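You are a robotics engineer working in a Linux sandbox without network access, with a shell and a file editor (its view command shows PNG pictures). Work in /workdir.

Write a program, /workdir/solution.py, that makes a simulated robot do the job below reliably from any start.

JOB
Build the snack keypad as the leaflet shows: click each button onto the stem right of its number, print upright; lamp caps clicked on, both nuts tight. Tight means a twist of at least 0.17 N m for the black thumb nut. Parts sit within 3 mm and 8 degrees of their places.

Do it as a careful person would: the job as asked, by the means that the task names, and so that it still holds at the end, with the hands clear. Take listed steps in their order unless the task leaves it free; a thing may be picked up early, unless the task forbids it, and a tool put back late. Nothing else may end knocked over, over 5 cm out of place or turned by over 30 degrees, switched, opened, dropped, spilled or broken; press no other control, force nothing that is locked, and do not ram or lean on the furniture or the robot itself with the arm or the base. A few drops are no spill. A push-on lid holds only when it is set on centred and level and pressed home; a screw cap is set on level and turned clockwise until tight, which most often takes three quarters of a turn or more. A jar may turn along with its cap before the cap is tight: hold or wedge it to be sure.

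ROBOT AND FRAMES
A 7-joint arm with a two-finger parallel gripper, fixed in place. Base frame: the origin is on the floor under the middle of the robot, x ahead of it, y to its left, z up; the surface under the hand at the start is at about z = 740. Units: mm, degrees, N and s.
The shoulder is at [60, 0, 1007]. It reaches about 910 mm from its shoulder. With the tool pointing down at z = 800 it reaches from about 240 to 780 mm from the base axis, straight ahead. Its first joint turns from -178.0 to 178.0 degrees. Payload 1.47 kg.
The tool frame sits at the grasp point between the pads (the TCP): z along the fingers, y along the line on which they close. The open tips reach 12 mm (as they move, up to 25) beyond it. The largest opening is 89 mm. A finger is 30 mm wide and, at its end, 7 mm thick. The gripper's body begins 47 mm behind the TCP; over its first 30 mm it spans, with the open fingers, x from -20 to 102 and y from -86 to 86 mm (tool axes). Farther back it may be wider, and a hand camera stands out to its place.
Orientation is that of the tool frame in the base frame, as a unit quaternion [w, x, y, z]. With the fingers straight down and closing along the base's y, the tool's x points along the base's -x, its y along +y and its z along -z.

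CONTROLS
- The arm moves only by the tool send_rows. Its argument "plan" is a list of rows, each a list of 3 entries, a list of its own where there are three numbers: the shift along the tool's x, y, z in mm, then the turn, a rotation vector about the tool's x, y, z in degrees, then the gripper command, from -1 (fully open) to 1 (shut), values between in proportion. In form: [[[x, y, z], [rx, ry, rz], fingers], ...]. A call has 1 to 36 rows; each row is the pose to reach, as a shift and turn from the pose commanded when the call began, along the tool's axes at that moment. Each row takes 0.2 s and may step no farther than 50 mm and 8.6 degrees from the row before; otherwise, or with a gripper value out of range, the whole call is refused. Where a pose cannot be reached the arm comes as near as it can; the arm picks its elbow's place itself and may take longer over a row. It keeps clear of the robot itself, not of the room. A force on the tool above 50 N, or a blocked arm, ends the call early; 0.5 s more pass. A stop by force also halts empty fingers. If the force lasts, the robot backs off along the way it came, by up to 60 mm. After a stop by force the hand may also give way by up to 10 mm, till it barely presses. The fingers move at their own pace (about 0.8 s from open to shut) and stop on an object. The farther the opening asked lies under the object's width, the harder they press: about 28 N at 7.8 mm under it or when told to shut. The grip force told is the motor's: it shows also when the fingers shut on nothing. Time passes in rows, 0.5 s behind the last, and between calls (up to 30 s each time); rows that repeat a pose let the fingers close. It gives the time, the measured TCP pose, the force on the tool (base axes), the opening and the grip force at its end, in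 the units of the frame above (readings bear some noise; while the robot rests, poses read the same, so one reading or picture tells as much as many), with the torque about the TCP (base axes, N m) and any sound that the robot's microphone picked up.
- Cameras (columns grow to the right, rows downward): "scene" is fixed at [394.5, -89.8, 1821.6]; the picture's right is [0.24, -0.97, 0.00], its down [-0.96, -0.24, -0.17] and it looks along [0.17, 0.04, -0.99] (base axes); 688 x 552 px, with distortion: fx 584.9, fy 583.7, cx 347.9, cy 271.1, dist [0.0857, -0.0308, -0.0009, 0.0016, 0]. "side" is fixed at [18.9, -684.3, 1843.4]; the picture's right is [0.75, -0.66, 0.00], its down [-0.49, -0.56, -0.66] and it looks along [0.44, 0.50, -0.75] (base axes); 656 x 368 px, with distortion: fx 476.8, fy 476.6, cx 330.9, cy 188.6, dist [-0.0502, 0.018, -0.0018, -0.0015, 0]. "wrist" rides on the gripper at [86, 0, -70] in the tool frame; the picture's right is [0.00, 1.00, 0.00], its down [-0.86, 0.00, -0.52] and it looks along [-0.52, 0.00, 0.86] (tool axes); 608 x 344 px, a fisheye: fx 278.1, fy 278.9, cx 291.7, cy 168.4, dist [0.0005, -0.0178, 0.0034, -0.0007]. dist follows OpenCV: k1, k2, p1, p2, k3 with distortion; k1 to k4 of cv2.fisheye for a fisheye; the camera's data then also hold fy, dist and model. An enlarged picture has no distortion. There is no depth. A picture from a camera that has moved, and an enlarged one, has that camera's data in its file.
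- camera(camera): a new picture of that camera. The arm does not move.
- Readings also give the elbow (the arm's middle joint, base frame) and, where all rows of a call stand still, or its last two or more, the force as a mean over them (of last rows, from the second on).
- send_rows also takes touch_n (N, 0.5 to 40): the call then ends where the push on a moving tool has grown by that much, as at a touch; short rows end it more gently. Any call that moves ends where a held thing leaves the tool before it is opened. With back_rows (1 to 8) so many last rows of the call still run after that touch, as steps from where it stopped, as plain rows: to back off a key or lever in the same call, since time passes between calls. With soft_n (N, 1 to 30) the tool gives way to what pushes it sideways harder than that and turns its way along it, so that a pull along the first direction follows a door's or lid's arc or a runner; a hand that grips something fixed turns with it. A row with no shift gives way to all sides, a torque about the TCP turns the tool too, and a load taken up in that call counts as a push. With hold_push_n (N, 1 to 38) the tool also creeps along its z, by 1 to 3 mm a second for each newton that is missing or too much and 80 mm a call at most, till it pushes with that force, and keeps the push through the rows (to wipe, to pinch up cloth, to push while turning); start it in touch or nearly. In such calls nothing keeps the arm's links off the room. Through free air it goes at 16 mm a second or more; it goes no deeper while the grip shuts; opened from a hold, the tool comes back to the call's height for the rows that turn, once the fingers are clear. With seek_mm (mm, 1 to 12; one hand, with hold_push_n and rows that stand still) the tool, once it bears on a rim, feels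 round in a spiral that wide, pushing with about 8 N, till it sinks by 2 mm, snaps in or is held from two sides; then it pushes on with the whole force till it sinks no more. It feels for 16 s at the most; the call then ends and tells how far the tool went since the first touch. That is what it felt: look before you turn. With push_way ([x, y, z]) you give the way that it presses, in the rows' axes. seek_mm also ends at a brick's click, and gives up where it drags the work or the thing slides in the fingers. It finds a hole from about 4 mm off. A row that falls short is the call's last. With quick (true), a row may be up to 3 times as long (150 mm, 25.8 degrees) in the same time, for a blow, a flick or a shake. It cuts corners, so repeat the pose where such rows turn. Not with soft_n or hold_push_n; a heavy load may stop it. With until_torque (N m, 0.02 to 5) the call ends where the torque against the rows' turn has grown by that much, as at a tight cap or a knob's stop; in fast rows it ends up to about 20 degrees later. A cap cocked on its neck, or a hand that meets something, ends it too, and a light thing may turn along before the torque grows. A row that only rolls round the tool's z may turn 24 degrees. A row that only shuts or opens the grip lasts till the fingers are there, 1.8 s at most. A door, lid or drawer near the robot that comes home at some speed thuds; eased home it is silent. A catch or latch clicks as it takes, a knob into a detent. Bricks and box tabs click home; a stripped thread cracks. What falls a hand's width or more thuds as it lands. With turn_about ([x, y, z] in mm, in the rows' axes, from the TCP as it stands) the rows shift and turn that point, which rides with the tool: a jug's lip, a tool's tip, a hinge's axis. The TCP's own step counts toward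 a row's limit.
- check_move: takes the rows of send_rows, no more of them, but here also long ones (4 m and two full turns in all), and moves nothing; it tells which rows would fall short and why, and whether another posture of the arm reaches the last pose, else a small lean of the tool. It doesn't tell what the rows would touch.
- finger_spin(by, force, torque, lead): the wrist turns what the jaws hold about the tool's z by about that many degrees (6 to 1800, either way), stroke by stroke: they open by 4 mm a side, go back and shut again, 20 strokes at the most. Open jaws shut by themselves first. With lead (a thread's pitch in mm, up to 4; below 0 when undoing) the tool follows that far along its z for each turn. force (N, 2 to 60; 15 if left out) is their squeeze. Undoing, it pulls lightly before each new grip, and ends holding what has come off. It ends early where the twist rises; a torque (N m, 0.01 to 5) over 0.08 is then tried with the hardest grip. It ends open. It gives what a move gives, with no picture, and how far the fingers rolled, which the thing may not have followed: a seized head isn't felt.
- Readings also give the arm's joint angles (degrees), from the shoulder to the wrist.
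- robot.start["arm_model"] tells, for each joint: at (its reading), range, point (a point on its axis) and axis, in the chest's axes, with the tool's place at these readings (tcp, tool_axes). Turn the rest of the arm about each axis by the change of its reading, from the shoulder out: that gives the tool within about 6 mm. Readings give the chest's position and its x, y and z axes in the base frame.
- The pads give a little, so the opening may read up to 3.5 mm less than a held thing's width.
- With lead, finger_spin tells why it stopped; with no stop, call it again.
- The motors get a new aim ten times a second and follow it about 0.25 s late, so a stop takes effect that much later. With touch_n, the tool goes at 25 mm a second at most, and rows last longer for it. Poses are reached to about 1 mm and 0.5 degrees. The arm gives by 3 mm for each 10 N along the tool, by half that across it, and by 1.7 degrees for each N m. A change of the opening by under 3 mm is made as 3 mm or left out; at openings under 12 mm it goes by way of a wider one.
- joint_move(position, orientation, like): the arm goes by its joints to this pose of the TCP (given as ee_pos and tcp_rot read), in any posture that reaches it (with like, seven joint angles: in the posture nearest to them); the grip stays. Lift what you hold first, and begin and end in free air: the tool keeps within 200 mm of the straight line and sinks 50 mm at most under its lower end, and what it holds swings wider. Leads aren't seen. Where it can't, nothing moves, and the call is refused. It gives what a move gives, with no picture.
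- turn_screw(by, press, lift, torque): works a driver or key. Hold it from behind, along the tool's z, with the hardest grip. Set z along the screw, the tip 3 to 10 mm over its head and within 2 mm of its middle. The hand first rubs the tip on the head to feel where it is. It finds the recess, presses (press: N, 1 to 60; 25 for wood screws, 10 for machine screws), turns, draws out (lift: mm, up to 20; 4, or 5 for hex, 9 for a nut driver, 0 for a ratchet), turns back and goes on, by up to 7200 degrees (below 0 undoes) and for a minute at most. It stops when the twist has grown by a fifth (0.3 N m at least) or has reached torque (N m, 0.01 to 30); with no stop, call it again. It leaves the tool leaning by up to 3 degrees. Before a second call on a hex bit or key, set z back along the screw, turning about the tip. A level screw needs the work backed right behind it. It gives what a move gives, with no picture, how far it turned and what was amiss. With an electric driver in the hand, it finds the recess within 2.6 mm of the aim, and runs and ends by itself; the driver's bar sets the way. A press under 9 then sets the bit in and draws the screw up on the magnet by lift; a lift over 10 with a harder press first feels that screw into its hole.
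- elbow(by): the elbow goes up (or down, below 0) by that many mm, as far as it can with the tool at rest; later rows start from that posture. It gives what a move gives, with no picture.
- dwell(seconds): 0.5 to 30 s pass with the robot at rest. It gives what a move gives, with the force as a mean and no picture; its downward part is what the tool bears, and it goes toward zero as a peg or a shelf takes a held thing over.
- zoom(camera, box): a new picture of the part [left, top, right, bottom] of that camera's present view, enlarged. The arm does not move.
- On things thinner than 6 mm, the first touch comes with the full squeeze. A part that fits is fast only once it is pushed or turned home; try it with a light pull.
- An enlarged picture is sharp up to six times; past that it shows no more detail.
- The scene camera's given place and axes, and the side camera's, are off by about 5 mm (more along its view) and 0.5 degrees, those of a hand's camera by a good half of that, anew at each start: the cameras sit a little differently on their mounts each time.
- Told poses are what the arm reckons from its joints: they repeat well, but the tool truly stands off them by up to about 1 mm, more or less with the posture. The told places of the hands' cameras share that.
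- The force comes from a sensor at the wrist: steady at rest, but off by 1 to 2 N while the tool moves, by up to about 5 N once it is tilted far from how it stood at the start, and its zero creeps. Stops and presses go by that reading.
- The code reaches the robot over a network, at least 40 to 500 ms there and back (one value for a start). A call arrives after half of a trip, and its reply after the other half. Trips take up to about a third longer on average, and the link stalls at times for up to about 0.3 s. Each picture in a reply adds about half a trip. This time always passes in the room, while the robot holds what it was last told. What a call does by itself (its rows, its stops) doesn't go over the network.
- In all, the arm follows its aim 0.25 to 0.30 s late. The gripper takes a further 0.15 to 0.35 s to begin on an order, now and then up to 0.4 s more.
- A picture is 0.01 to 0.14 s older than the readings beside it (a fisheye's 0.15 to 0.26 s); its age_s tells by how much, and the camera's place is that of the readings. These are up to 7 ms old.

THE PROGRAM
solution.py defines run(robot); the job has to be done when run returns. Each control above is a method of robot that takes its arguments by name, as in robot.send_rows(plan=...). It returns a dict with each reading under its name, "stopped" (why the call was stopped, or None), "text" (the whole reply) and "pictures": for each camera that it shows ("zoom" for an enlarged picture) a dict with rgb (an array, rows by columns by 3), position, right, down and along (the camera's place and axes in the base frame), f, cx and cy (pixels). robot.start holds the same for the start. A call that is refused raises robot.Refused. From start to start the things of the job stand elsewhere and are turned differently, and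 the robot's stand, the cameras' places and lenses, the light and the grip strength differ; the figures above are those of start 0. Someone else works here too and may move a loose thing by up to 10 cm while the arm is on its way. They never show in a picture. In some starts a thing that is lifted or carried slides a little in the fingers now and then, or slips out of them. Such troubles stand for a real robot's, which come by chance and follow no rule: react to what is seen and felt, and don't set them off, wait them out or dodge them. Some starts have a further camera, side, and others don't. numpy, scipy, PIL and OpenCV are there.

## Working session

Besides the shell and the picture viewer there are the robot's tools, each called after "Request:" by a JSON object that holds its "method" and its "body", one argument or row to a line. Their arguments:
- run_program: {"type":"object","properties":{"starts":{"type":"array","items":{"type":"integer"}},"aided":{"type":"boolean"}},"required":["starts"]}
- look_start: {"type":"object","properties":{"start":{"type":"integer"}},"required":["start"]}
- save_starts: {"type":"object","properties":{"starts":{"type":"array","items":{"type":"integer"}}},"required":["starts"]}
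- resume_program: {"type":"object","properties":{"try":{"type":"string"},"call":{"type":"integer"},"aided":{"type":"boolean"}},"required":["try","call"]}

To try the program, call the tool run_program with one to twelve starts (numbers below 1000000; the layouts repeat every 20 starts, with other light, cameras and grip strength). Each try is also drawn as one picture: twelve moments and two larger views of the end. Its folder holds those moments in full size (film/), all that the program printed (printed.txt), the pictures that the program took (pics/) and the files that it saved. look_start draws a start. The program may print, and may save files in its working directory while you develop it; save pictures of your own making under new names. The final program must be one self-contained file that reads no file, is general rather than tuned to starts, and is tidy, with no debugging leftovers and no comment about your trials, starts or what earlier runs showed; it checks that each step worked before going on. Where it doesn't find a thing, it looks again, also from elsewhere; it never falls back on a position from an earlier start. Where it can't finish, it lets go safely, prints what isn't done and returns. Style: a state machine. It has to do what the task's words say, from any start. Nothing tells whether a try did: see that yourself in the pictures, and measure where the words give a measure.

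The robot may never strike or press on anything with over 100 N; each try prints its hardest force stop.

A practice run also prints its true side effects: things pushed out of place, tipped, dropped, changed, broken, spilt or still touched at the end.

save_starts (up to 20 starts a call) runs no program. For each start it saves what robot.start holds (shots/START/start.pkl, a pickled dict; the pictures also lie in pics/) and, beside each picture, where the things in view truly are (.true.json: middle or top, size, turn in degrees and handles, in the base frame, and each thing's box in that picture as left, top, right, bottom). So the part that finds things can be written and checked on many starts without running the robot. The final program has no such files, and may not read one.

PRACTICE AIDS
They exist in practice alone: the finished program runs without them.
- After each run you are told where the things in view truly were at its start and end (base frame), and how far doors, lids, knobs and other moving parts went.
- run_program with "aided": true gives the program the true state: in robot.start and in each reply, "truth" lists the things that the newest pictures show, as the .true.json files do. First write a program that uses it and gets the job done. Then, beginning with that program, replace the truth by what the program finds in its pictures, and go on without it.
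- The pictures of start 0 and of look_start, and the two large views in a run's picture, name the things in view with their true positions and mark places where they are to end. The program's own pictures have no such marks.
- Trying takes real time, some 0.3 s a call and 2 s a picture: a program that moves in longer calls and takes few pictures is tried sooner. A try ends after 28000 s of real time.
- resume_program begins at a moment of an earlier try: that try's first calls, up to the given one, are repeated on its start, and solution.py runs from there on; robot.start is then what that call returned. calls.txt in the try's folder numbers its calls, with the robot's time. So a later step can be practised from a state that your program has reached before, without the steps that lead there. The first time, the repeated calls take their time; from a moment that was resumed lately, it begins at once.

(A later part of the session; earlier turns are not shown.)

View /workdir/tmp/m8.png

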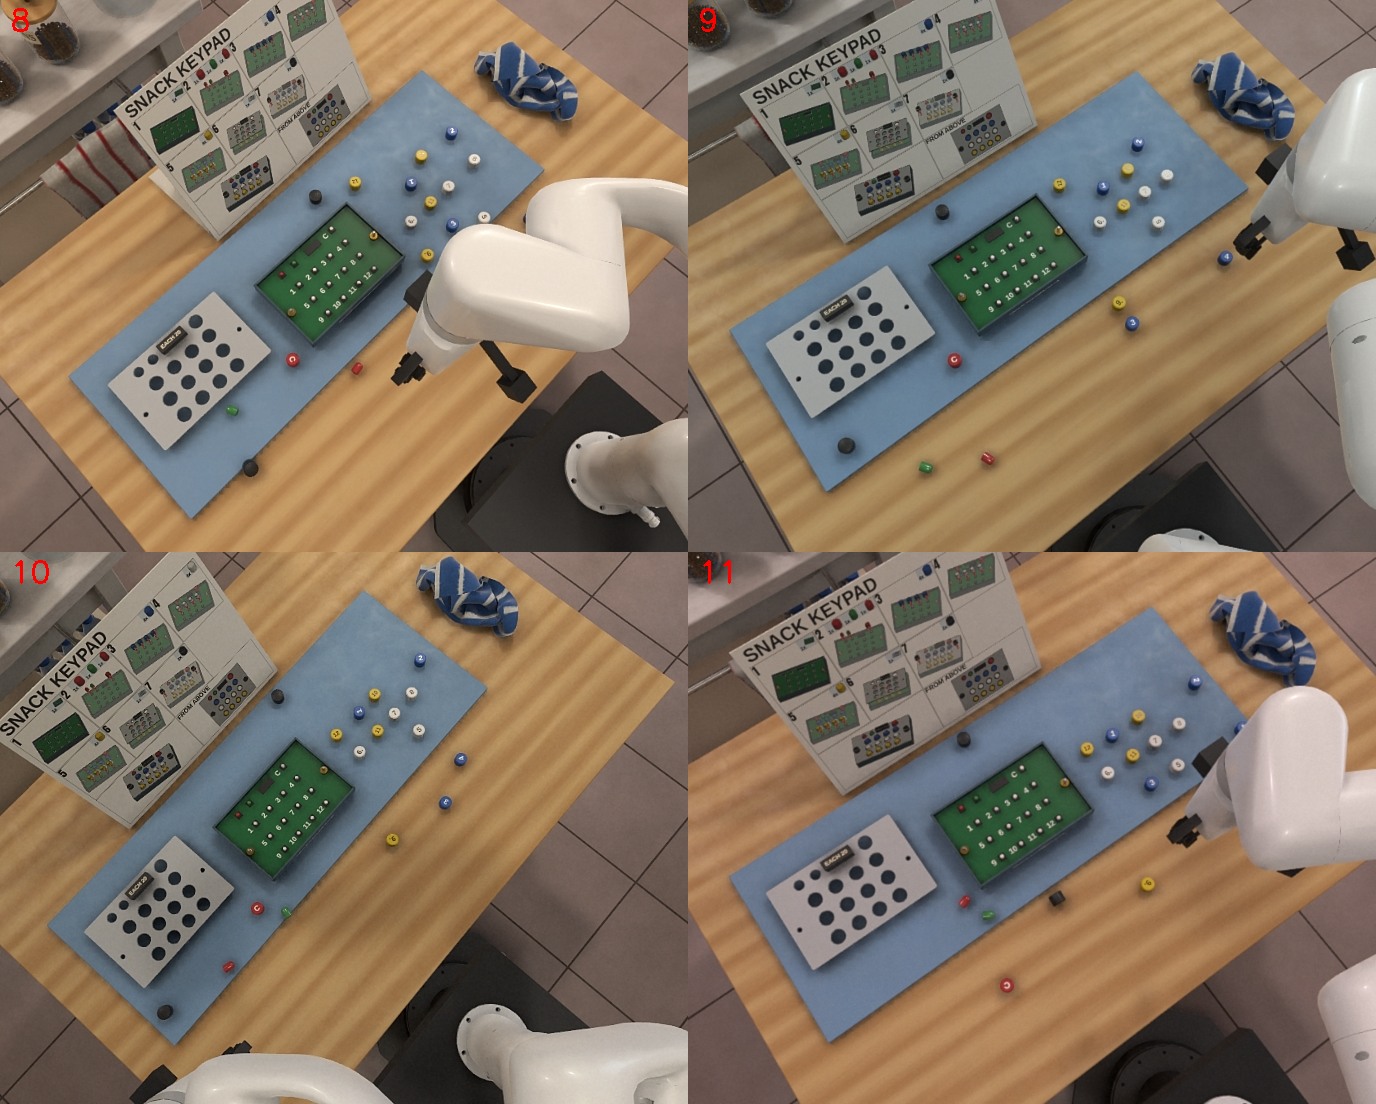

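View /workdir/tmp/m12.png

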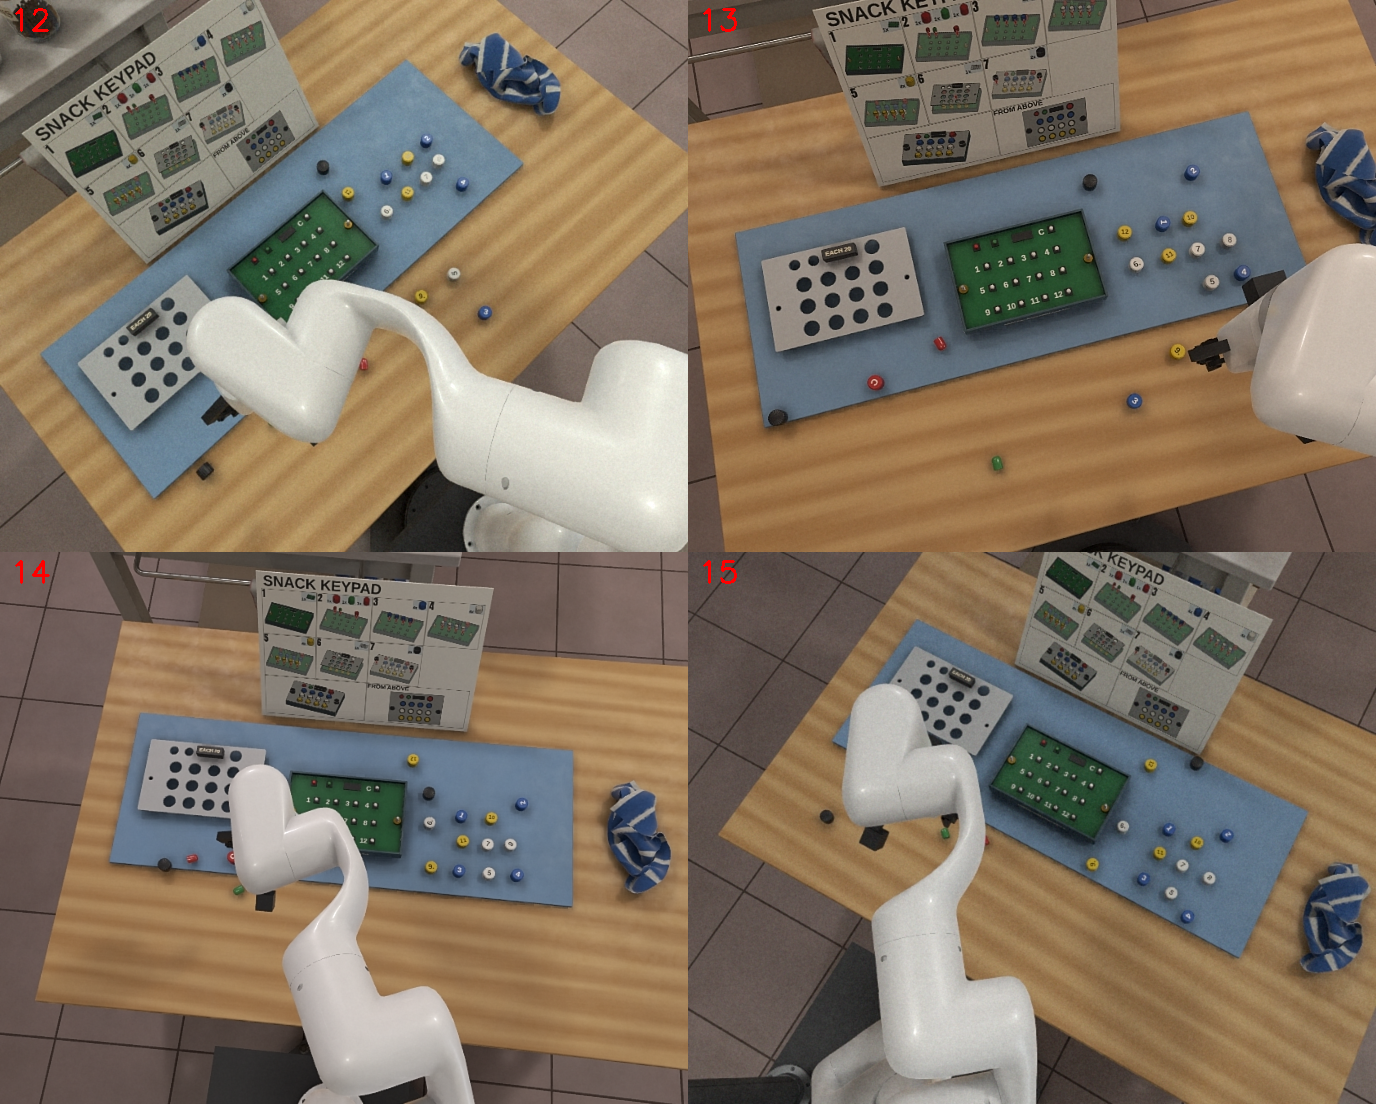

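View /workdir/tmp/m16.png

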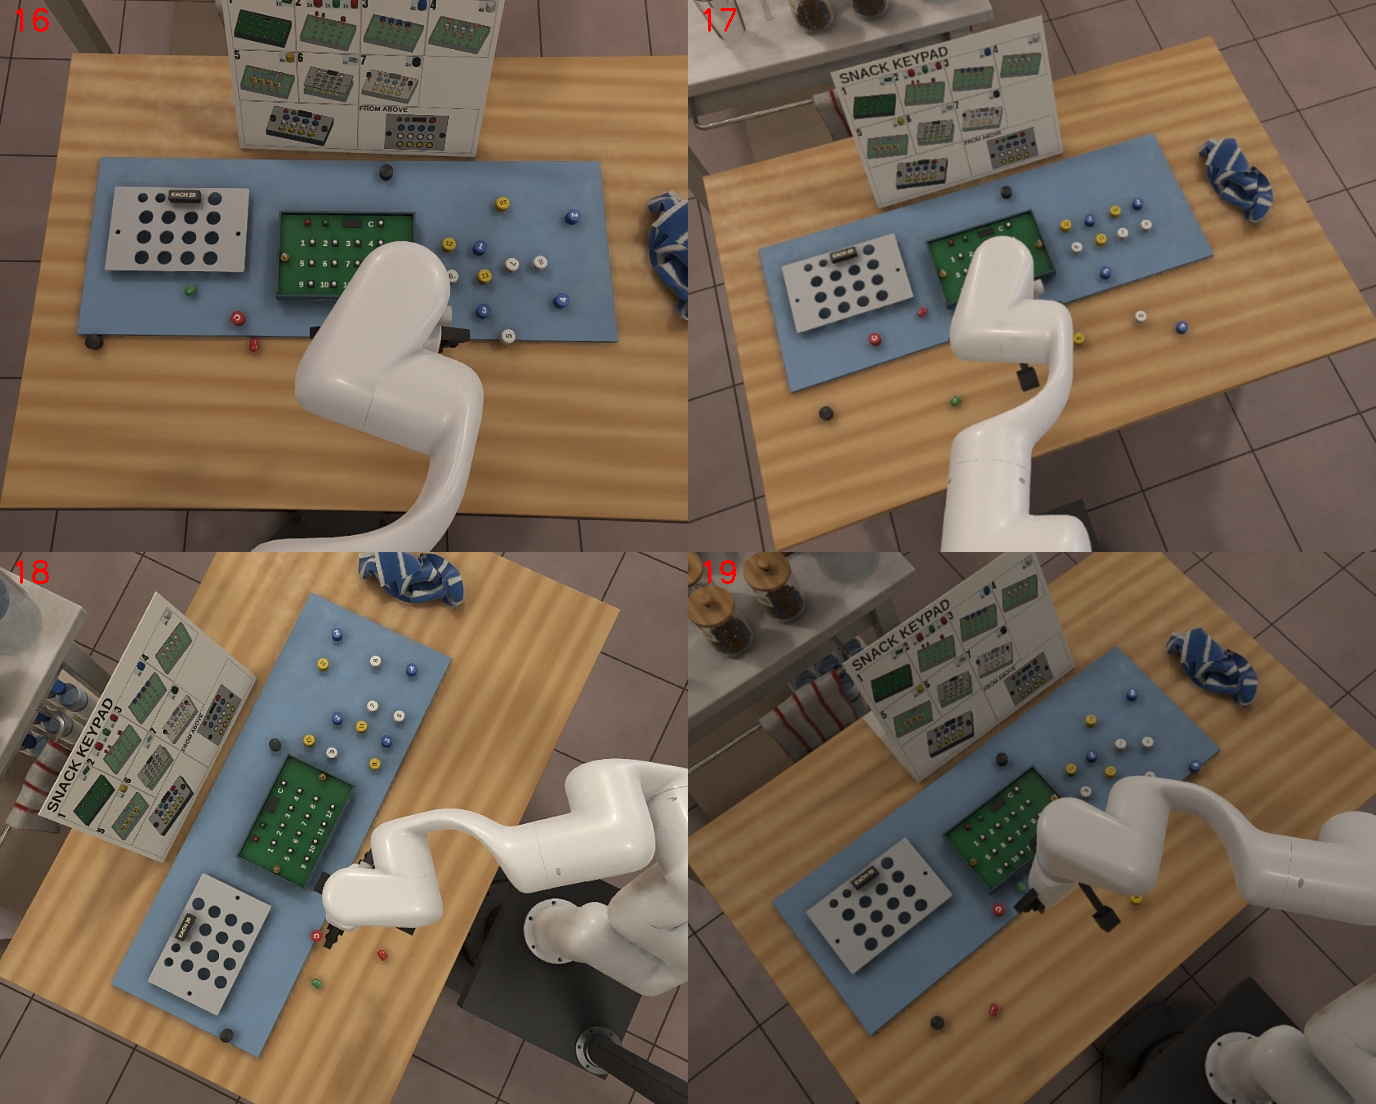

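```bash
cd /workdir; cat > solution.py <<'EOF'
import numpy as np, cv2, pickle
from scipy.spatial.transform import Rotation as Rot
def R_of(q): return Rot.from_quat([q[1],q[2],q[3],q[0]]).as_matrix()
def down(yaw, tilt=0):
    return Rot.from_euler('z',yaw,degrees=True).as_matrix()@np.diag([-1.,1,-1])@Rot.from_euler('y',tilt,degrees=True).as_matrix()
class A:
    def __init__(s,r): s.r=r; s.last=r.start; s.g=-1
    def go(s,p,R):
        p0=np.array(s.last['ee_pos']); R0=R_of(s.last['tcp_rot'])
        d=R0.T@(np.array(p)-p0); rv=Rot.from_matrix(R0.T@R).as_rotvec(degrees=True)
        n=int(max(np.linalg.norm(d)/40,np.linalg.norm(rv)/8,1))+1
        s.last=s.r.send_rows(plan=[[list(d*(i+1)/n),list(rv*(i+1)/n),s.g] for i in range(n)])
        print(s.last['text']); print(list(s.last['pictures']), list(s.last))
def run(robot):
    a=A(robot)
    z=robot.zoom(camera='scene',box=[250,0,530,160]); print(z['text'], {k:(v if k!='rgb' else v.shape) for k,v in z['pictures']['zoom'].items()})
    robot.zoom(camera='side',box=[340,50,500,200])
    robot.zoom(camera='scene',box=[265,160,425,285])
    robot.zoom(camera='scene',box=[120,100,280,225])
    a.go([650,20,950],down(0,-30))
    robot.camera(camera='wrist')
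    z=robot.zoom(camera='wrist',box=[150,20,450,260]); print(z['text'], {k:(v if k!='rgb' else v.shape) for k,v in z['pictures']['zoom'].items()})
    a.go([700,20,950],down(0,30))
    robot.camera(camera='wrist')
    a.go([640,0,880],down(0,0))
    robot.camera(camera='wrist')
    robot.zoom(camera='wrist',box=[150,20,450,260])
EOF
```

```text
(no output)
```

Request:
{"method": "run_program", "body": {
  "starts": [0],
  "aided": true
}}

```text
start 0: the program ran to its end; ended at 11 s after 12 calls; force stops 0; side effects: none; picture: runs/002_start0/film.png
truly, at the start (base frame, mm): face plate middle [705.0, 265.0, 772.0], turned -90.0 degrees; number button middle [679.0, -244.0, 757.0], turned -115.0 degrees; number button middle [697.0, -396.0, 757.0], turned 30.0 degrees; number button middle [570.0, -245.0, 757.0], turned -93.0 degrees; number button middle [558.0, -354.0, 757.0], turned 104.0 degrees; number button middle [569.0, -301.0, 757.0], turned -99.0 degrees; number button middle [627.0, -195.0, 757.0], turned -75.0 degrees; number button middle [626.0, -296.0, 757.0], turned -99.0 degrees; number button middle [628.0, -350.0, 757.0], turned -108.0 degrees; number button middle [565.0, -166.0, 757.0], turned 176.0 degrees; number button middle [779.0, -280.0, 757.0], turned 161.0 degrees; number button middle [628.0, -249.0, 757.0], turned -75.0 degrees; number button middle [687.0, -171.0, 757.0], turned 170.0 degrees; cancel button middle [584.0, 122.0, 757.0], turned -117.0 degrees; red lamp cap middle [445.0, 62.0, 747.0], turned 100.0 degrees; green lamp cap middle [600.0, 169.0, 755.0], turned -106.0 degrees
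truly, at the end (base frame, mm): face plate middle [705.0, 265.0, 772.0], turned -90.0 degrees; number button middle [679.0, -244.0, 757.0], turned -115.0 degrees; number button middle [697.0, -396.0, 757.0], turned 30.0 degrees; number button middle [570.0, -245.0, 757.0], turned -93.0 degrees; number button middle [558.0, -354.0, 757.0], turned 104.0 degrees; number button middle [569.0, -301.0, 757.0], turned -99.0 degrees; number button middle [627.0, -195.0, 757.0], turned -75.0 degrees; number button middle [626.0, -296.0, 757.0], turned -99.0 degrees; number button middle [628.0, -350.0, 757.0], turned -108.0 degrees; number button middle [565.0, -166.0, 757.0], turned 176.0 degrees; number button middle [779.0, -280.0, 757.0], turned 161.0 degrees; number button middle [628.0, -249.0, 757.0], turned -75.0 degrees; number button middle [687.0, -171.0, 757.0], turned 170.0 degrees; cancel button middle [584.0, 122.0, 757.0], turned -117.0 degrees; red lamp cap middle [445.0, 62.0, 747.0], turned 100.0 degrees; green lamp cap middle [600.0, 169.0, 755.0], turned -106.0 degrees
32, 'rgb': (548, 688, 3)}
time: 4.5
ee_pos: [650.2, 21.4, 949.8]
tcp_rot: [0.257, -0.001, 0.966, 0.0]
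contact_force: [0.0, 0.1, -0.1]
wrist_torque: [-0.01, 0.0, -0.01]
grip_width: 88.8
grip_force: 0.1
joint angles: [1.2, 7.8, 0.9, 122.8, -3.6, 19.7, -174.9]
elbow: [152.0, 3.2, 1290.0]
joints allow a turn about the tool's z of: [360.0, 0.0]
chest position: [-0.0, -0.1, 1006.9]
chest axes: [[1.0, 0.0, 0.0], [0.0, 1.0, 0.0], [0.0, 0.0, 1.0]]
[] ['stopped', 'text', 'time', 'ee_pos', 'tcp_rot', 'contact_force', 'wrist_torque', 'grip_width', 'grip_force', 'joint angles', 'elbow', "joints allow a turn about the tool's z of", 'chest position', 'chest axes', 'truth', 'pictures']
1.61 times; it has an f, cx and cy of its own {'position': array([540.2,  21.6, 967.9]), 'right': array([-0.0011,  1.    , -0.0017]), 'down': array([0.4863, 0.0021, 0.8738]), 'along': array([ 8.738e-01,  1.000e-04, -4.863e-01]), 'f': 447.2, 'cx': 282.2, 'cy': 369.5, 'age_s': 0.207, 'rgb': (608, 608, 3)}
time: 8.1
ee_pos: [687.0, 18.8, 949.7]
tcp_rot: [-0.129, -0.001, 0.992, 0.001]
contact_force: [0.3, -0.1, 0.0]
wrist_torque: [0.02, 0.03, -0.01]
grip_width: 88.8
grip_force: 0.1
joint angles: [-0.7, 61.8, 10.5, 23.1, -8.2, 110.1, -176.5]
elbow: [342.9, 5.8, 1100.0]
out of reach, approached as far as the arm can: row 7 (row 7: joint 7 at its end (1 is at the shoulder); short by 6.0 mm and 7.0 degrees)
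joints allow a turn about the tool's z of: [350.0, 0.0]
chest position: [-0.0, -0.1, 1006.9]
chest axes: [[1.0, 0.0, 0.0], [0.0, 1.0, 0.0], [0.0, 0.0, 1.0]]
[] ['stopped', 'text', 'time', 'ee_pos', 'tcp_rot', 'contact_force', 'wrist_torque', 'grip_width', 'grip_force', 'joint angles', 'elbow', 'out of reach, approached as far as the arm can', "joints allow a turn about the tool's z of", 'chest position', 'chest axes', 'truth', 'pictures']
time: 10.0
ee_pos: [641.1, 0.5, 881.4]
tcp_rot: [0.0, -0.001, 1.0, -0.003]
contact_force: [-0.1, -0.1, 0.5]
wrist_torque: [0.03, -0.01, -0.01]
grip_width: 88.8
grip_force: 0.0
joint angles: [-26.1, 29.5, 31.6, 96.3, -17.8, 59.3, -168.6]
elbow: [237.0, -56.1, 1240.1]
joints allow a turn about the tool's z of: [360.0, -30.0]
chest position: [-0.1, -0.1, 1006.9]
chest axes: [[1.0, 0.0, 0.0001], [0.0, 1.0, 0.0], [-0.0001, 0.0, 1.0]]
[] ['stopped', 'text', 'time', 'ee_pos', 'tcp_rot', 'contact_force', 'wrist_torque', 'grip_width', 'grip_force', 'joint angles', 'elbow', "joints allow a turn about the tool's z of", 'chest position', 'chest axes', 'truth', 'pictures']
```

```bash
cd /workdir; ls -R runs | head -60; cat runs/002_start0/calls.txt; head -20 runs/002_start0/printed.txt
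```

```text
runs:
002_start0

runs/002_start0:
calls.txt
film
film.png
pics
printed.txt
solution.py

runs/002_start0/film:
00_0s.png
01_0s.png
02_0s.png
03_8s.png
04_8s.png
05_8s.png
06_8s.png
07_8s.png
08_8s.png
09_11s.png
10_11s.png
11_11s.png

runs/002_start0/pics:
000_scene.json
000_scene.png
000_side.json
000_side.png
000_wrist.json
000_wrist.png
001_zoom.json
001_zoom.png
002_zoom.json
002_zoom.png
003_zoom.json
003_zoom.png
004_zoom.json
004_zoom.png
006_wrist.json
006_wrist.png
007_zoom.json
007_zoom.png
010_wrist.json
010_wrist.png
012_wrist.json
012_wrist.png
013_zoom.json
013_zoom.png
1 0.1 s zoom
2 0.4 s zoom
3 0.6 s zoom
4 0.9 s zoom
5 4.5 s send_rows
6 4.7 s camera
7 4.9 s zoom
8 8.1 s send_rows
9 8.3 s camera
10 10.0 s send_rows
11 10.2 s camera
12 10.4 s zoom
2.48 times; it has an f, cx and cy of its own {'position': array([ 394.5,  -89.8, 1821.6]), 'right': array([ 0.2422, -0.9702,  0.    ]), 'down': array([-0.9558, -0.2386, -0.1719]), 'along': array([ 0.1668,  0.0416, -0.9851]), 'f': 1451.3, 'cx': 241.7, 'cy': 694.3, 'age_s': 0.132, 'rgb': (548, 688, 3)}
time: 4.5
ee_pos: [650.2, 21.4, 949.8]
tcp_rot: [0.257, -0.001, 0.966, 0.0]
contact_force: [0.0, 0.1, -0.1]
wrist_torque: [-0.01, 0.0, -0.01]
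grip_width: 88.8
grip_force: 0.1
joint angles: [1.2, 7.8, 0.9, 122.8, -3.6, 19.7, -174.9]
elbow: [152.0, 3.2, 1290.0]
joints allow a turn about the tool's z of: [360.0, 0.0]
chest position: [-0.0, -0.1, 1006.9]
chest axes: [[1.0, 0.0, 0.0], [0.0, 1.0, 0.0], [0.0, 0.0, 1.0]]
[] ['stopped', 'text', 'time', 'ee_pos', 'tcp_rot', 'contact_force', 'wrist_torque', 'grip_width', 'grip_force', 'joint angles', 'elbow', "joints allow a turn about the tool's z of", 'chest position', 'chest axes', 'truth', 'pictures']
1.61 times; it has an f, cx and cy of its own {'position': array([540.2,  21.6, 967.9]), 'right': array([-0.0011,  1.    , -0.0017]), 'down': array([0.4863, 0.0021, 0.8738]), 'along': array([ 8.738e-01,  1.000e-04, -4.863e-01]), 'f': 447.2, 'cx': 282.2, 'cy': 369.5, 'age_s': 0.207, 'rgb': (608, 608, 3)}
time: 8.1
ee_pos: [687.0, 18.8, 949.7]
tcp_rot: [-0.129, -0.001, 0.992, 0.001]
contact_force: [0.3, -0.1, 0.0]
wrist_torque: [0.02, 0.03, -0.01]
```

View /workdir/runs/002_start0/pics/007_zoom.png

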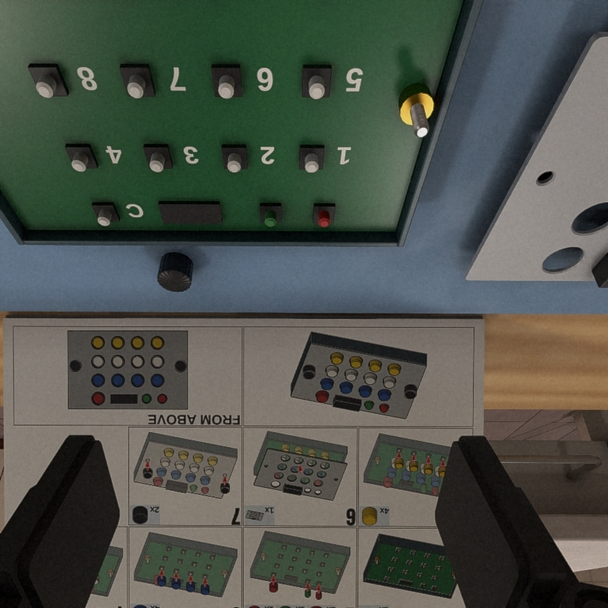

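View /workdir/runs/002_start0/pics/003_zoom.png

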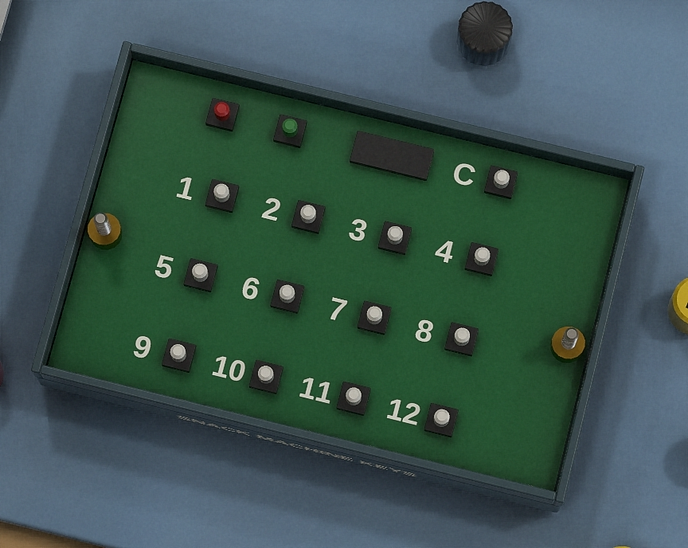

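View /workdir/runs/002_start0/pics/013_zoom.png

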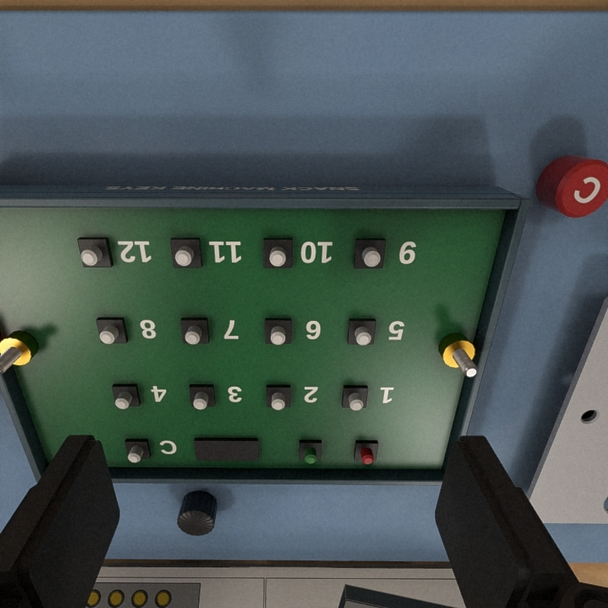

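View /workdir/runs/002_start0/pics/002_zoom.png

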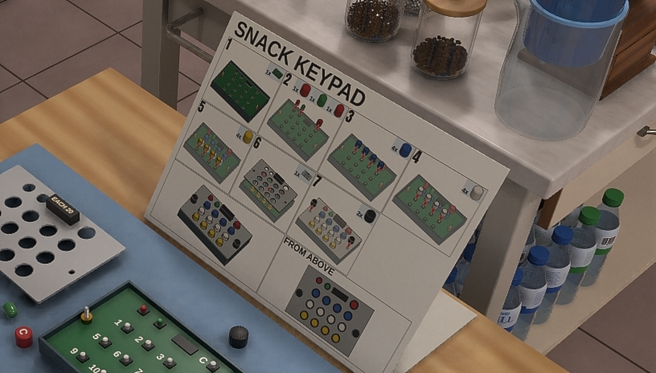

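View /workdir/runs/002_start0/film.png

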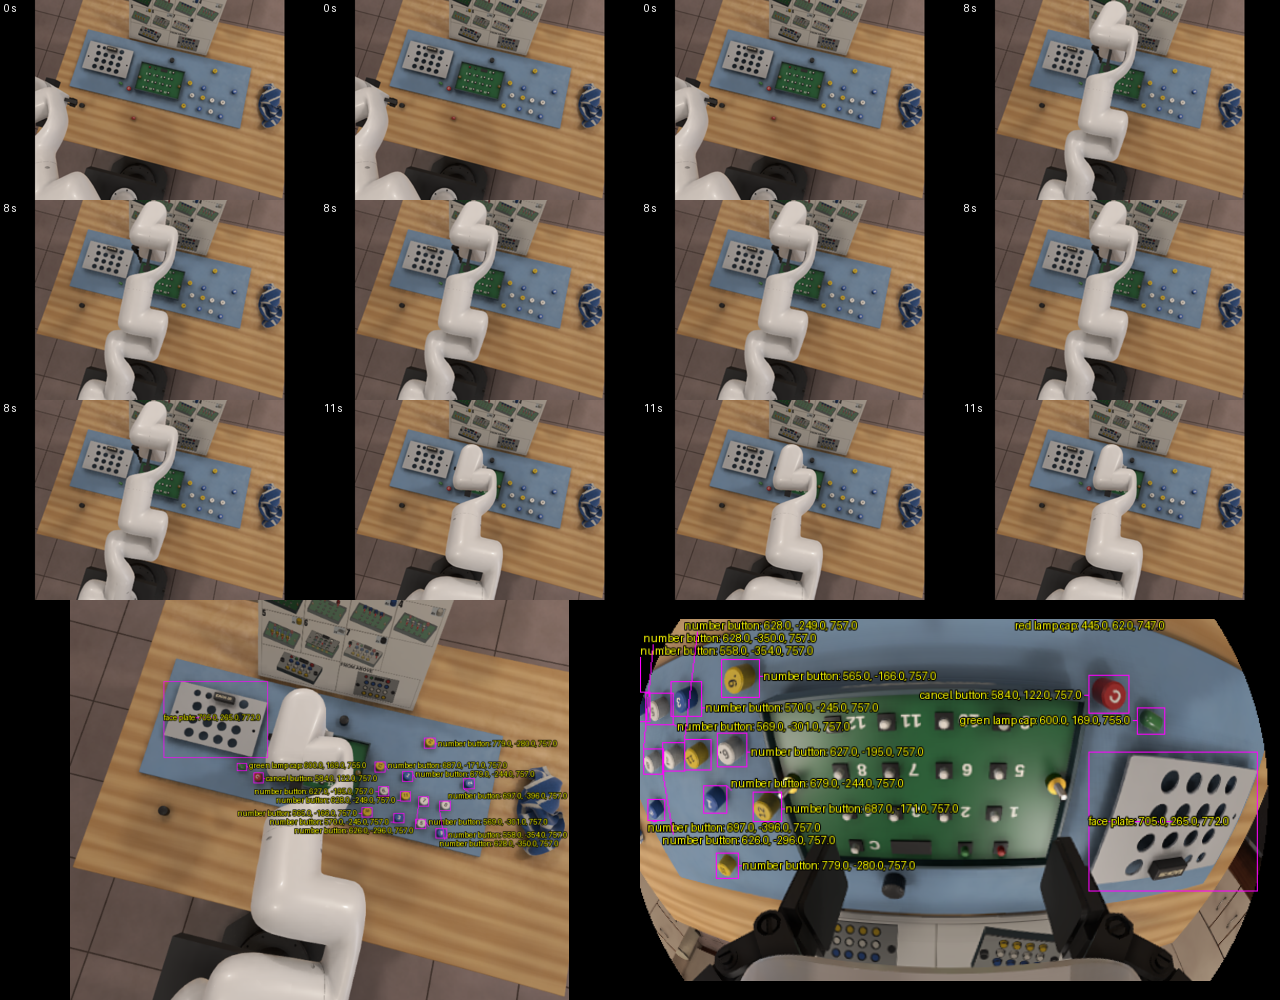

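```bash
cd /workdir; mkdir -p dev; cat > dev/base.py <<'EOF'
import numpy as np, cv2, pickle
from scipy.spatial.transform import Rotation as Rot
def R_of(q): return Rot.from_quat([q[1],q[2],q[3],q[0]]).as_matrix()
def q_of(R):
    q=Rot.from_matrix(R).as_quat(); return [float(q[3]),float(q[0]),float(q[1]),float(q[2])]
def Rz(a): return Rot.from_euler('z',a,degrees=True).as_matrix()
def Ry(a): return Rot.from_euler('y',a,degrees=True).as_matrix()
def Rx(a): return Rot.from_euler('x',a,degrees=True).as_matrix()
def tool(head, tilt=0):
    "camera side toward heading; tilt>0 lifts the camera side"
    return Rz(head)@np.diag([1.,-1,-1])@Ry(tilt)
def gcmd(w): return float(np.clip(1-2*w/88.8,-1,1))
LOG=[]
class A:
    def __init__(s,r):
        s.r=r; s.last=r.start; s.g=gcmd(r.start['grip_width']); s.wrist=r.start['pictures'].get('wrist')
    @property
    def p(s): return np.array(s.last['ee_pos'])
    @property
    def R(s): return R_of(s.last['tcp_rot'])
    def show(s,tag=''):
        l=s.last
        skip=('stopped','text','time','ee_pos','tcp_rot','contact_force','wrist_torque','grip_width','grip_force','joint angles','elbow','chest position','chest axes','truth','pictures',"joints allow a turn about the tool's z of",'arm_model')
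        print(tag,l['time'],l['ee_pos'],'F',l['contact_force'],'T',l['wrist_torque'],'w',l['grip_width'],l['grip_force'],'q',l['joint angles'],l['stopped'],{k:v for k,v in l.items() if k not in skip})
    def rows(s,plan,**k):
        s.last=s.r.send_rows(plan=plan,**k); return s.last
    def go(s,p,R=None,step=40,hold=1,fine=0,**k):
        R=s.R if R is None else R
        for it in range(1+fine):
            p0=s.p; R0=s.R
            d=R0.T@(np.array(p)-p0); rv=Rot.from_matrix(R0.T@R).as_rotvec(degrees=True)
            n=int(max(np.linalg.norm(d)/step,np.linalg.norm(rv)/8))+1
            plan=[[list(d*(i+1)/n),list(rv*(i+1)/n),s.g] for i in range(n)]
            s.rows(plan+[plan[-1]]*hold,**k)
        return s.last
    def jm(s,p,R,**k):
        s.last=s.r.joint_move(position=[float(v) for v in p],orientation=q_of(R),**k)
    def grip(s,w):
        s.g=gcmd(w); s.rows([[[0,0,0],[0,0,0],s.g]]*2)
    def zoom(s,cam,box,tag=''):
        z=s.r.zoom(camera=cam,box=[float(b) for b in box]); pic=z['pictures']['zoom']
        LOG.append(dict(tag=tag,cam=cam,box=box,pic=pic,p=s.p,R=s.R,last={k:v for k,v in s.last.items() if k!='pictures'},truth=z.get('truth')))
        pickle.dump(LOG,open('log.pkl','wb'))
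        return pic
    def look(s,cam,pt,half,tag=''):
        "zoom on a base-frame point; half = half size in mm"
        if cam=='wrist':
            c=dict(WR); R=s.R
            c['position']=s.p+R@np.array([86,0,-70.]); c['right']=R[:,1]; c['down']=R@np.array([-.856,0,-.517]); c['along']=R@np.array([-.517,0,.856])
        else: c=CAMS[cam]
        v=np.array(pt)-c['position']; v=np.array([v@c['right'],v@c['down'],v@c['along']])
        if cam=='wrist':
            r=np.hypot(*v[:2]); th=np.arctan2(r,v[2]); uv=v[:2]/max(r,1e-9)*th*(1-.0178*th**4)
        else:
            uv=v[:2]/v[2]; r2=uv@uv; uv=uv*(1+c['dist'][0]*r2+c['dist'][1]*r2*r2)
        u,w=uv*c['f']+[c['cx'],c['cy']]; h=half/np.linalg.norm(v)*c['f']
        H,W=c['shape']
        return s.zoom(cam,[max(u-h,0),max(w-h,0),min(u+h,W),min(w+h,H)],tag)
WR=dict(f=278.1,cx=291.7,cy=168.4,shape=(344,608))
CAMS={}
def setup(robot):
    for k,v in robot.start['pictures'].items():
        CAMS[k]=dict(v); CAMS[k]['shape']=v['rgb'].shape[:2]
    return A(robot)
EOF
cat > dev/mk.sh <<'EOF'
#!/bin/bash
cd /workdir; cat "$@" > solution.py
EOF
chmod +x dev/mk.sh
cat > dev/e1.py <<'EOF'
def run(robot):
    a=setup(robot)
    a.go([450,200,1000],tool(90)); a.show()
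    a.go([480,0,1100],tool(0)); a.show()
    # leaflet
    a.go([600,0,1000],tool(0,85)); a.show()
    a.zoom('wrist',[150,20,450,300],'leaf')
    a.go([450,100,1200],tool(0,60)); a.show()
    a.go([550,-70,1250],tool(0,90)); a.show()
    a.look('scene',a.p-a.R[:,2]*60,120,'grip open top')
    a.grip(22); a.show()
    a.look('scene',a.p-a.R[:,2]*30,70,'grip 22 top')
    a.zoom('wrist',[220,200,364,344],'fingers22')
    a.go(a.p,tool(0,90)@Rz(90)); a.show()
    a.look('scene',a.p-a.R[:,2]*30,70,'grip 22 side')
    a.look('scene',a.p-a.R[:,2]*120,170,'grip 22 side')
    a.grip(0); a.show()
    a.zoom('wrist',[220,200,364,344],'fingers0')
    a.look('scene',a.p-a.R[:,2]*30,70,'grip 0 side')
EOF
dev/mk.sh dev/base.py dev/e1.py
```

```text
(no output)
```

Request:
{"method": "run_program", "body": {
  "starts": [0]
}}

```text
start 0: the program ran to its end; ended at 23 s after 16 calls; force stops 0; side effects: none; picture: runs/003_start0/film.png
truly, at the start (base frame, mm): face plate middle [705.0, 265.0, 772.0], turned -90.0 degrees; number button middle [679.0, -244.0, 757.0], turned -115.0 degrees; number button middle [697.0, -396.0, 757.0], turned 30.0 degrees; number button middle [570.0, -245.0, 757.0], turned -93.0 degrees; number button middle [558.0, -354.0, 757.0], turned 104.0 degrees; number button middle [569.0, -301.0, 757.0], turned -99.0 degrees; number button middle [627.0, -195.0, 757.0], turned -75.0 degrees; number button middle [626.0, -296.0, 757.0], turned -99.0 degrees; number button middle [628.0, -350.0, 757.0], turned -108.0 degrees; number button middle [565.0, -166.0, 757.0], turned 176.0 degrees; number button middle [779.0, -280.0, 757.0], turned 161.0 degrees; number button middle [628.0, -249.0, 757.0], turned -75.0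 degrees; number button middle [687.0, -171.0, 757.0], turned 170.0 degrees; cancel button middle [584.0, 122.0, 757.0], turned -117.0 degrees; red lamp cap middle [445.0, 62.0, 747.0], turned 100.0 degrees; green lamp cap middle [600.0, 169.0, 755.0], turned -106.0 degrees
truly, at the end (base frame, mm): face plate middle [705.0, 265.0, 772.0], turned -90.0 degrees; number button middle [679.0, -244.0, 757.0], turned -115.0 degrees; number button middle [697.0, -396.0, 757.0], turned 30.0 degrees; number button middle [570.0, -245.0, 757.0], turned -93.0 degrees; number button middle [558.0, -354.0, 757.0], turned 104.0 degrees; number button middle [569.0, -301.0, 757.0], turned -99.0 degrees; number button middle [627.0, -195.0, 757.0], turned -75.0 degrees; number button middle [626.0, -296.0, 757.0], turned -99.0 degrees; number button middle [628.0, -350.0, 757.0], turned -108.0 degrees; number button middle [565.0, -166.0, 757.0], turned 176.0 degrees; number button middle [779.0, -280.0, 757.0], turned 161.0 degrees; number button middle [628.0, -249.0, 757.0], turned -75.0 degrees; number button middle [687.0, -171.0, 757.0], turned 170.0 degrees; cancel button middle [584.0, 122.0, 757.0], turned -117.0 degrees; red lamp cap middle [445.0, 62.0, 747.0], turned 100.0 degrees; green lamp cap middle [600.0, 169.0, 755.0], turned -106.0 degrees
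 3.3 [449.5, 199.9, 999.5] F [0.3, 0.1, -0.3] T [-0.02, 0.05, -0.01] w 88.8 0.1 q [25.6, -7.3, 1.5, 119.6, 0.2, 67.5, -63.1] None {}
 6.6 [480.5, -0.6, 1100.2] F [0.5, 0.4, -0.1] T [-0.07, 0.06, 0.0] w 88.8 0.0 q [7.2, -11.1, -6.5, 106.8, -1.2, 84.1, 0.9] None {}
 9.7 [599.1, -0.1, 999.7] F [0.0, -1.6, -0.2] T [0.01, -0.02, 0.26] w 88.8 0.0 q [-13.1, 19.4, 14.5, 150.0, 1.4, -73.9, -5.3] None {}
 12.3 [450.1, 99.7, 1201.1] F [0.4, -0.9, -0.5] T [0.07, -0.02, 0.13] w 88.8 0.0 q [-9.4, -55.4, 22.4, 148.1, 13.8, 25.4, 5.5] None {}
 14.4 [550.8, -70.1, 1248.9] F [0.2, -1.4, -0.7] T [0.0, -0.08, 0.24] w 88.8 0.0 q [27.2, -31.9, -31.7, 148.3, -0.9, -30.0, -15.3] None {}
 16.7 [550.8, -70.0, 1248.7] F [0.1, -1.4, -0.4] T [0.0, -0.04, 0.23] w 22.1 0.2 q [27.2, -31.8, -31.7, 148.3, -1.0, -30.0, -15.3] None {'mean force': [0.08, -1.47, -0.39]}
 20.6 [550.5, -70.7, 1249.0] F [0.4, -1.7, -0.4] T [-0.01, -0.04, 0.27] w 22.1 0.1 q [51.6, -41.0, -39.7, 146.0, 31.7, -35.3, 37.3] None {}
 22.6 [550.5, -70.5, 1248.9] F [0.5, -1.7, -0.5] T [0.0, -0.06, 0.28] w 0.0 21.3 q [51.6, -41.0, -39.7, 146.0, 31.7, -35.3, 37.3] None {'mean force': [0.42, -1.67, -0.31]}
```

```bash
cd /workdir; ls runs/003_start0 runs/003_start0/pics; cat > dev/mont.py <<'EOF'
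import sys,cv2,numpy as np
def mont(ims,cols,size=None,labels=None):
    if size: ims=[cv2.resize(i,(size,int(size*i.shape[0]/i.shape[1])),interpolation=cv2.INTER_AREA) for i in ims]
    H=max(i.shape[0] for i in ims);W=max(i.shape[1] for i in ims)
    rows=(len(ims)+cols-1)//cols
    out=np.zeros((rows*H,cols*W,3),np.uint8)
    for k,i in enumerate(ims):
        if i.ndim==2: i=cv2.cvtColor(i,cv2.COLOR_GRAY2BGR)
        y,x=k//cols*H,k%cols*W
        out[y:y+i.shape[0],x:x+i.shape[1]]=i
        if labels: cv2.putText(out,str(labels[k]),(x+3,y+14),0,.45,(0,255,255),1)
    return out
if __name__=='__main__':
    cols,size=int(sys.argv[1]),int(sys.argv[2]); fs=sys.argv[3:]
    cv2.imwrite('/workdir/tmp/m.png',mont([cv2.imread(f) for f in fs],cols,size,[f.split('/')[-1][:-4] for f in fs]))
EOF
cd runs/003_start0/pics; python3 /workdir/dev/mont.py 3 600 $(ls *zoom.png | sed -n '2,7p')
```

```text
runs/003_start0:
calls.txt
film
film.png
log.pkl
pics
printed.txt
solution.py

runs/003_start0/pics:
000_scene.json
000_scene.png
000_side.json
000_side.png
000_wrist.json
000_wrist.png
005_zoom.json
005_zoom.png
009_zoom.json
009_zoom.png
011_zoom.json
011_zoom.png
012_zoom.json
012_zoom.png
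015_zoom.json
015_zoom.png
016_zoom.json
016_zoom.png
018_zoom.json
018_zoom.png
019_zoom.json
019_zoom.png
```

View /workdir/tmp/m.png

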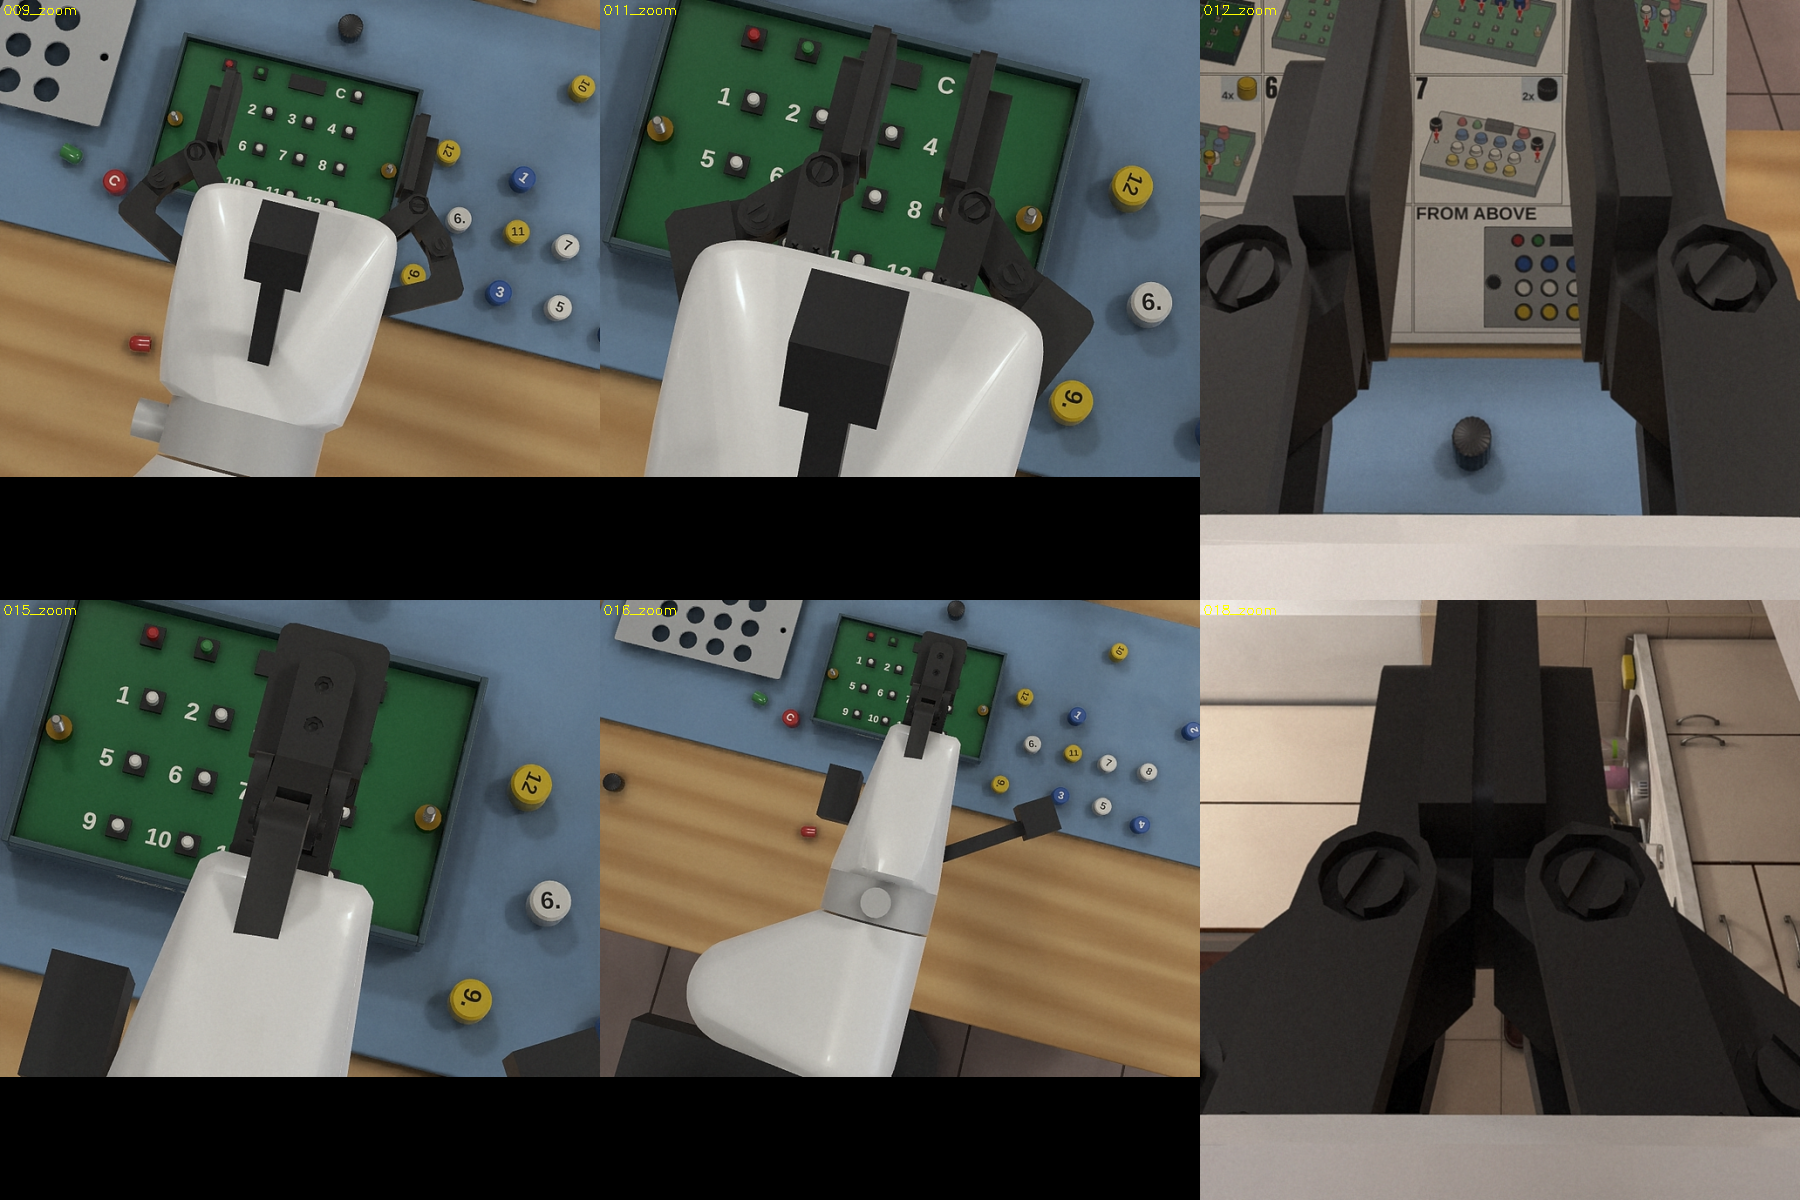

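View /workdir/runs/003_start0/pics/004_zoom.png

```text
The path /workdir/runs/003_start0/pics/004_zoom.png does not exist. Please provide a valid path.
```

```bash
cd /workdir; cat > dev/off.py <<'EOF'
import numpy as np, cv2, pickle, sys
sys.path.insert(0,'/workdir/dev')
from mont import mont
np.set_printoptions(precision=2,suppress=True,linewidth=160)
def proj(pic,P):
    v=np.asarray(P,float)-pic['position']
    z=v@pic['along']
    return np.stack([v@pic['right']/z*pic['f']+pic['cx'],v@pic['down']/z*pic['f']+pic['cy']],-1)
def ray(pic,uv):
    uv=np.asarray(uv,float)
    return pic['along']+((uv[...,0]-pic['cx'])/pic['f'])[...,None]*pic['right']+((uv[...,1]-pic['cy'])/pic['f'])[...,None]*pic['down']
def hit(pic,uv,z):
    d=ray(pic,uv); return pic['position']+d*((z-pic['position'][2])/d[...,2])[...,None]
def ortho(pic,o,ex,ey,xr,yr,s,grid=10):
    xs=np.arange(xr[0],xr[1],1/s); ys=np.arange(yr[0],yr[1],1/s)
    P=o+xs[None,:,None]*ex+ys[:,None,None]*ey
    uv=proj(pic,P).astype(np.float32)
    im=cv2.remap(pic['rgb'],uv[...,0],uv[...,1],cv2.INTER_LINEAR)[...,::-1].copy()
    if grid:
        ov=im.copy()
        for x in range(int(np.ceil(xr[0]/grid))*grid,int(xr[1]),grid):
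            u=int(round((x-xr[0])*s)); cv2.line(ov,(u,0),(u,im.shape[0]),(255,255,0),1)
            if (x//grid)%2==0: cv2.putText(im,str(x),(u+1,10),0,.35,(0,255,255)); cv2.putText(ov,str(x),(u+1,10),0,.35,(0,255,255))
        for y in range(int(np.ceil(yr[0]/grid))*grid,int(yr[1]),grid):
            v=int(round((y-yr[0])*s)); cv2.line(ov,(0,v),(im.shape[1],v),(255,255,0),1)
            if (y//grid)%2==0: cv2.putText(im,str(y),(1,v-1),0,.35,(0,255,255)); cv2.putText(ov,str(y),(1,v-1),0,.35,(0,255,255))
        im=cv2.addWeighted(im,.75,ov,.25,0)
    return im
def load(run):
    import glob
    d=glob.glob(f'/workdir/runs/{run:03d}_*')[0]
    return pickle.load(open(d+'/log.pkl','rb'))
def save(im): cv2.imwrite('/workdir/tmp/m.png',im)
EOF
python3 -c "
import sys; sys.path.insert(0,'dev')
from off import *
L=load(3)
print([l['tag'] for l in L])
g=lambda im:(255*(im/255.)**.6).astype(np.uint8)
l=L[5]; a=ortho(l['pic'],l['p'],l['R'][:,0],l['R'][:,2],(-150,130),(-260,40),2.2)
l=L[2]; b=ortho(l['pic'],l['p'],l['R'][:,1],l['R'][:,2],(-75,75),(-110,40),4.4)
save(g(np.hstack([a[:660],b[:660]])))
"
```

```text
['leaf', 'grip open top', 'grip 22 top', 'fingers22', 'grip 22 side', 'grip 22 side', 'fingers0', 'grip 0 side']
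```

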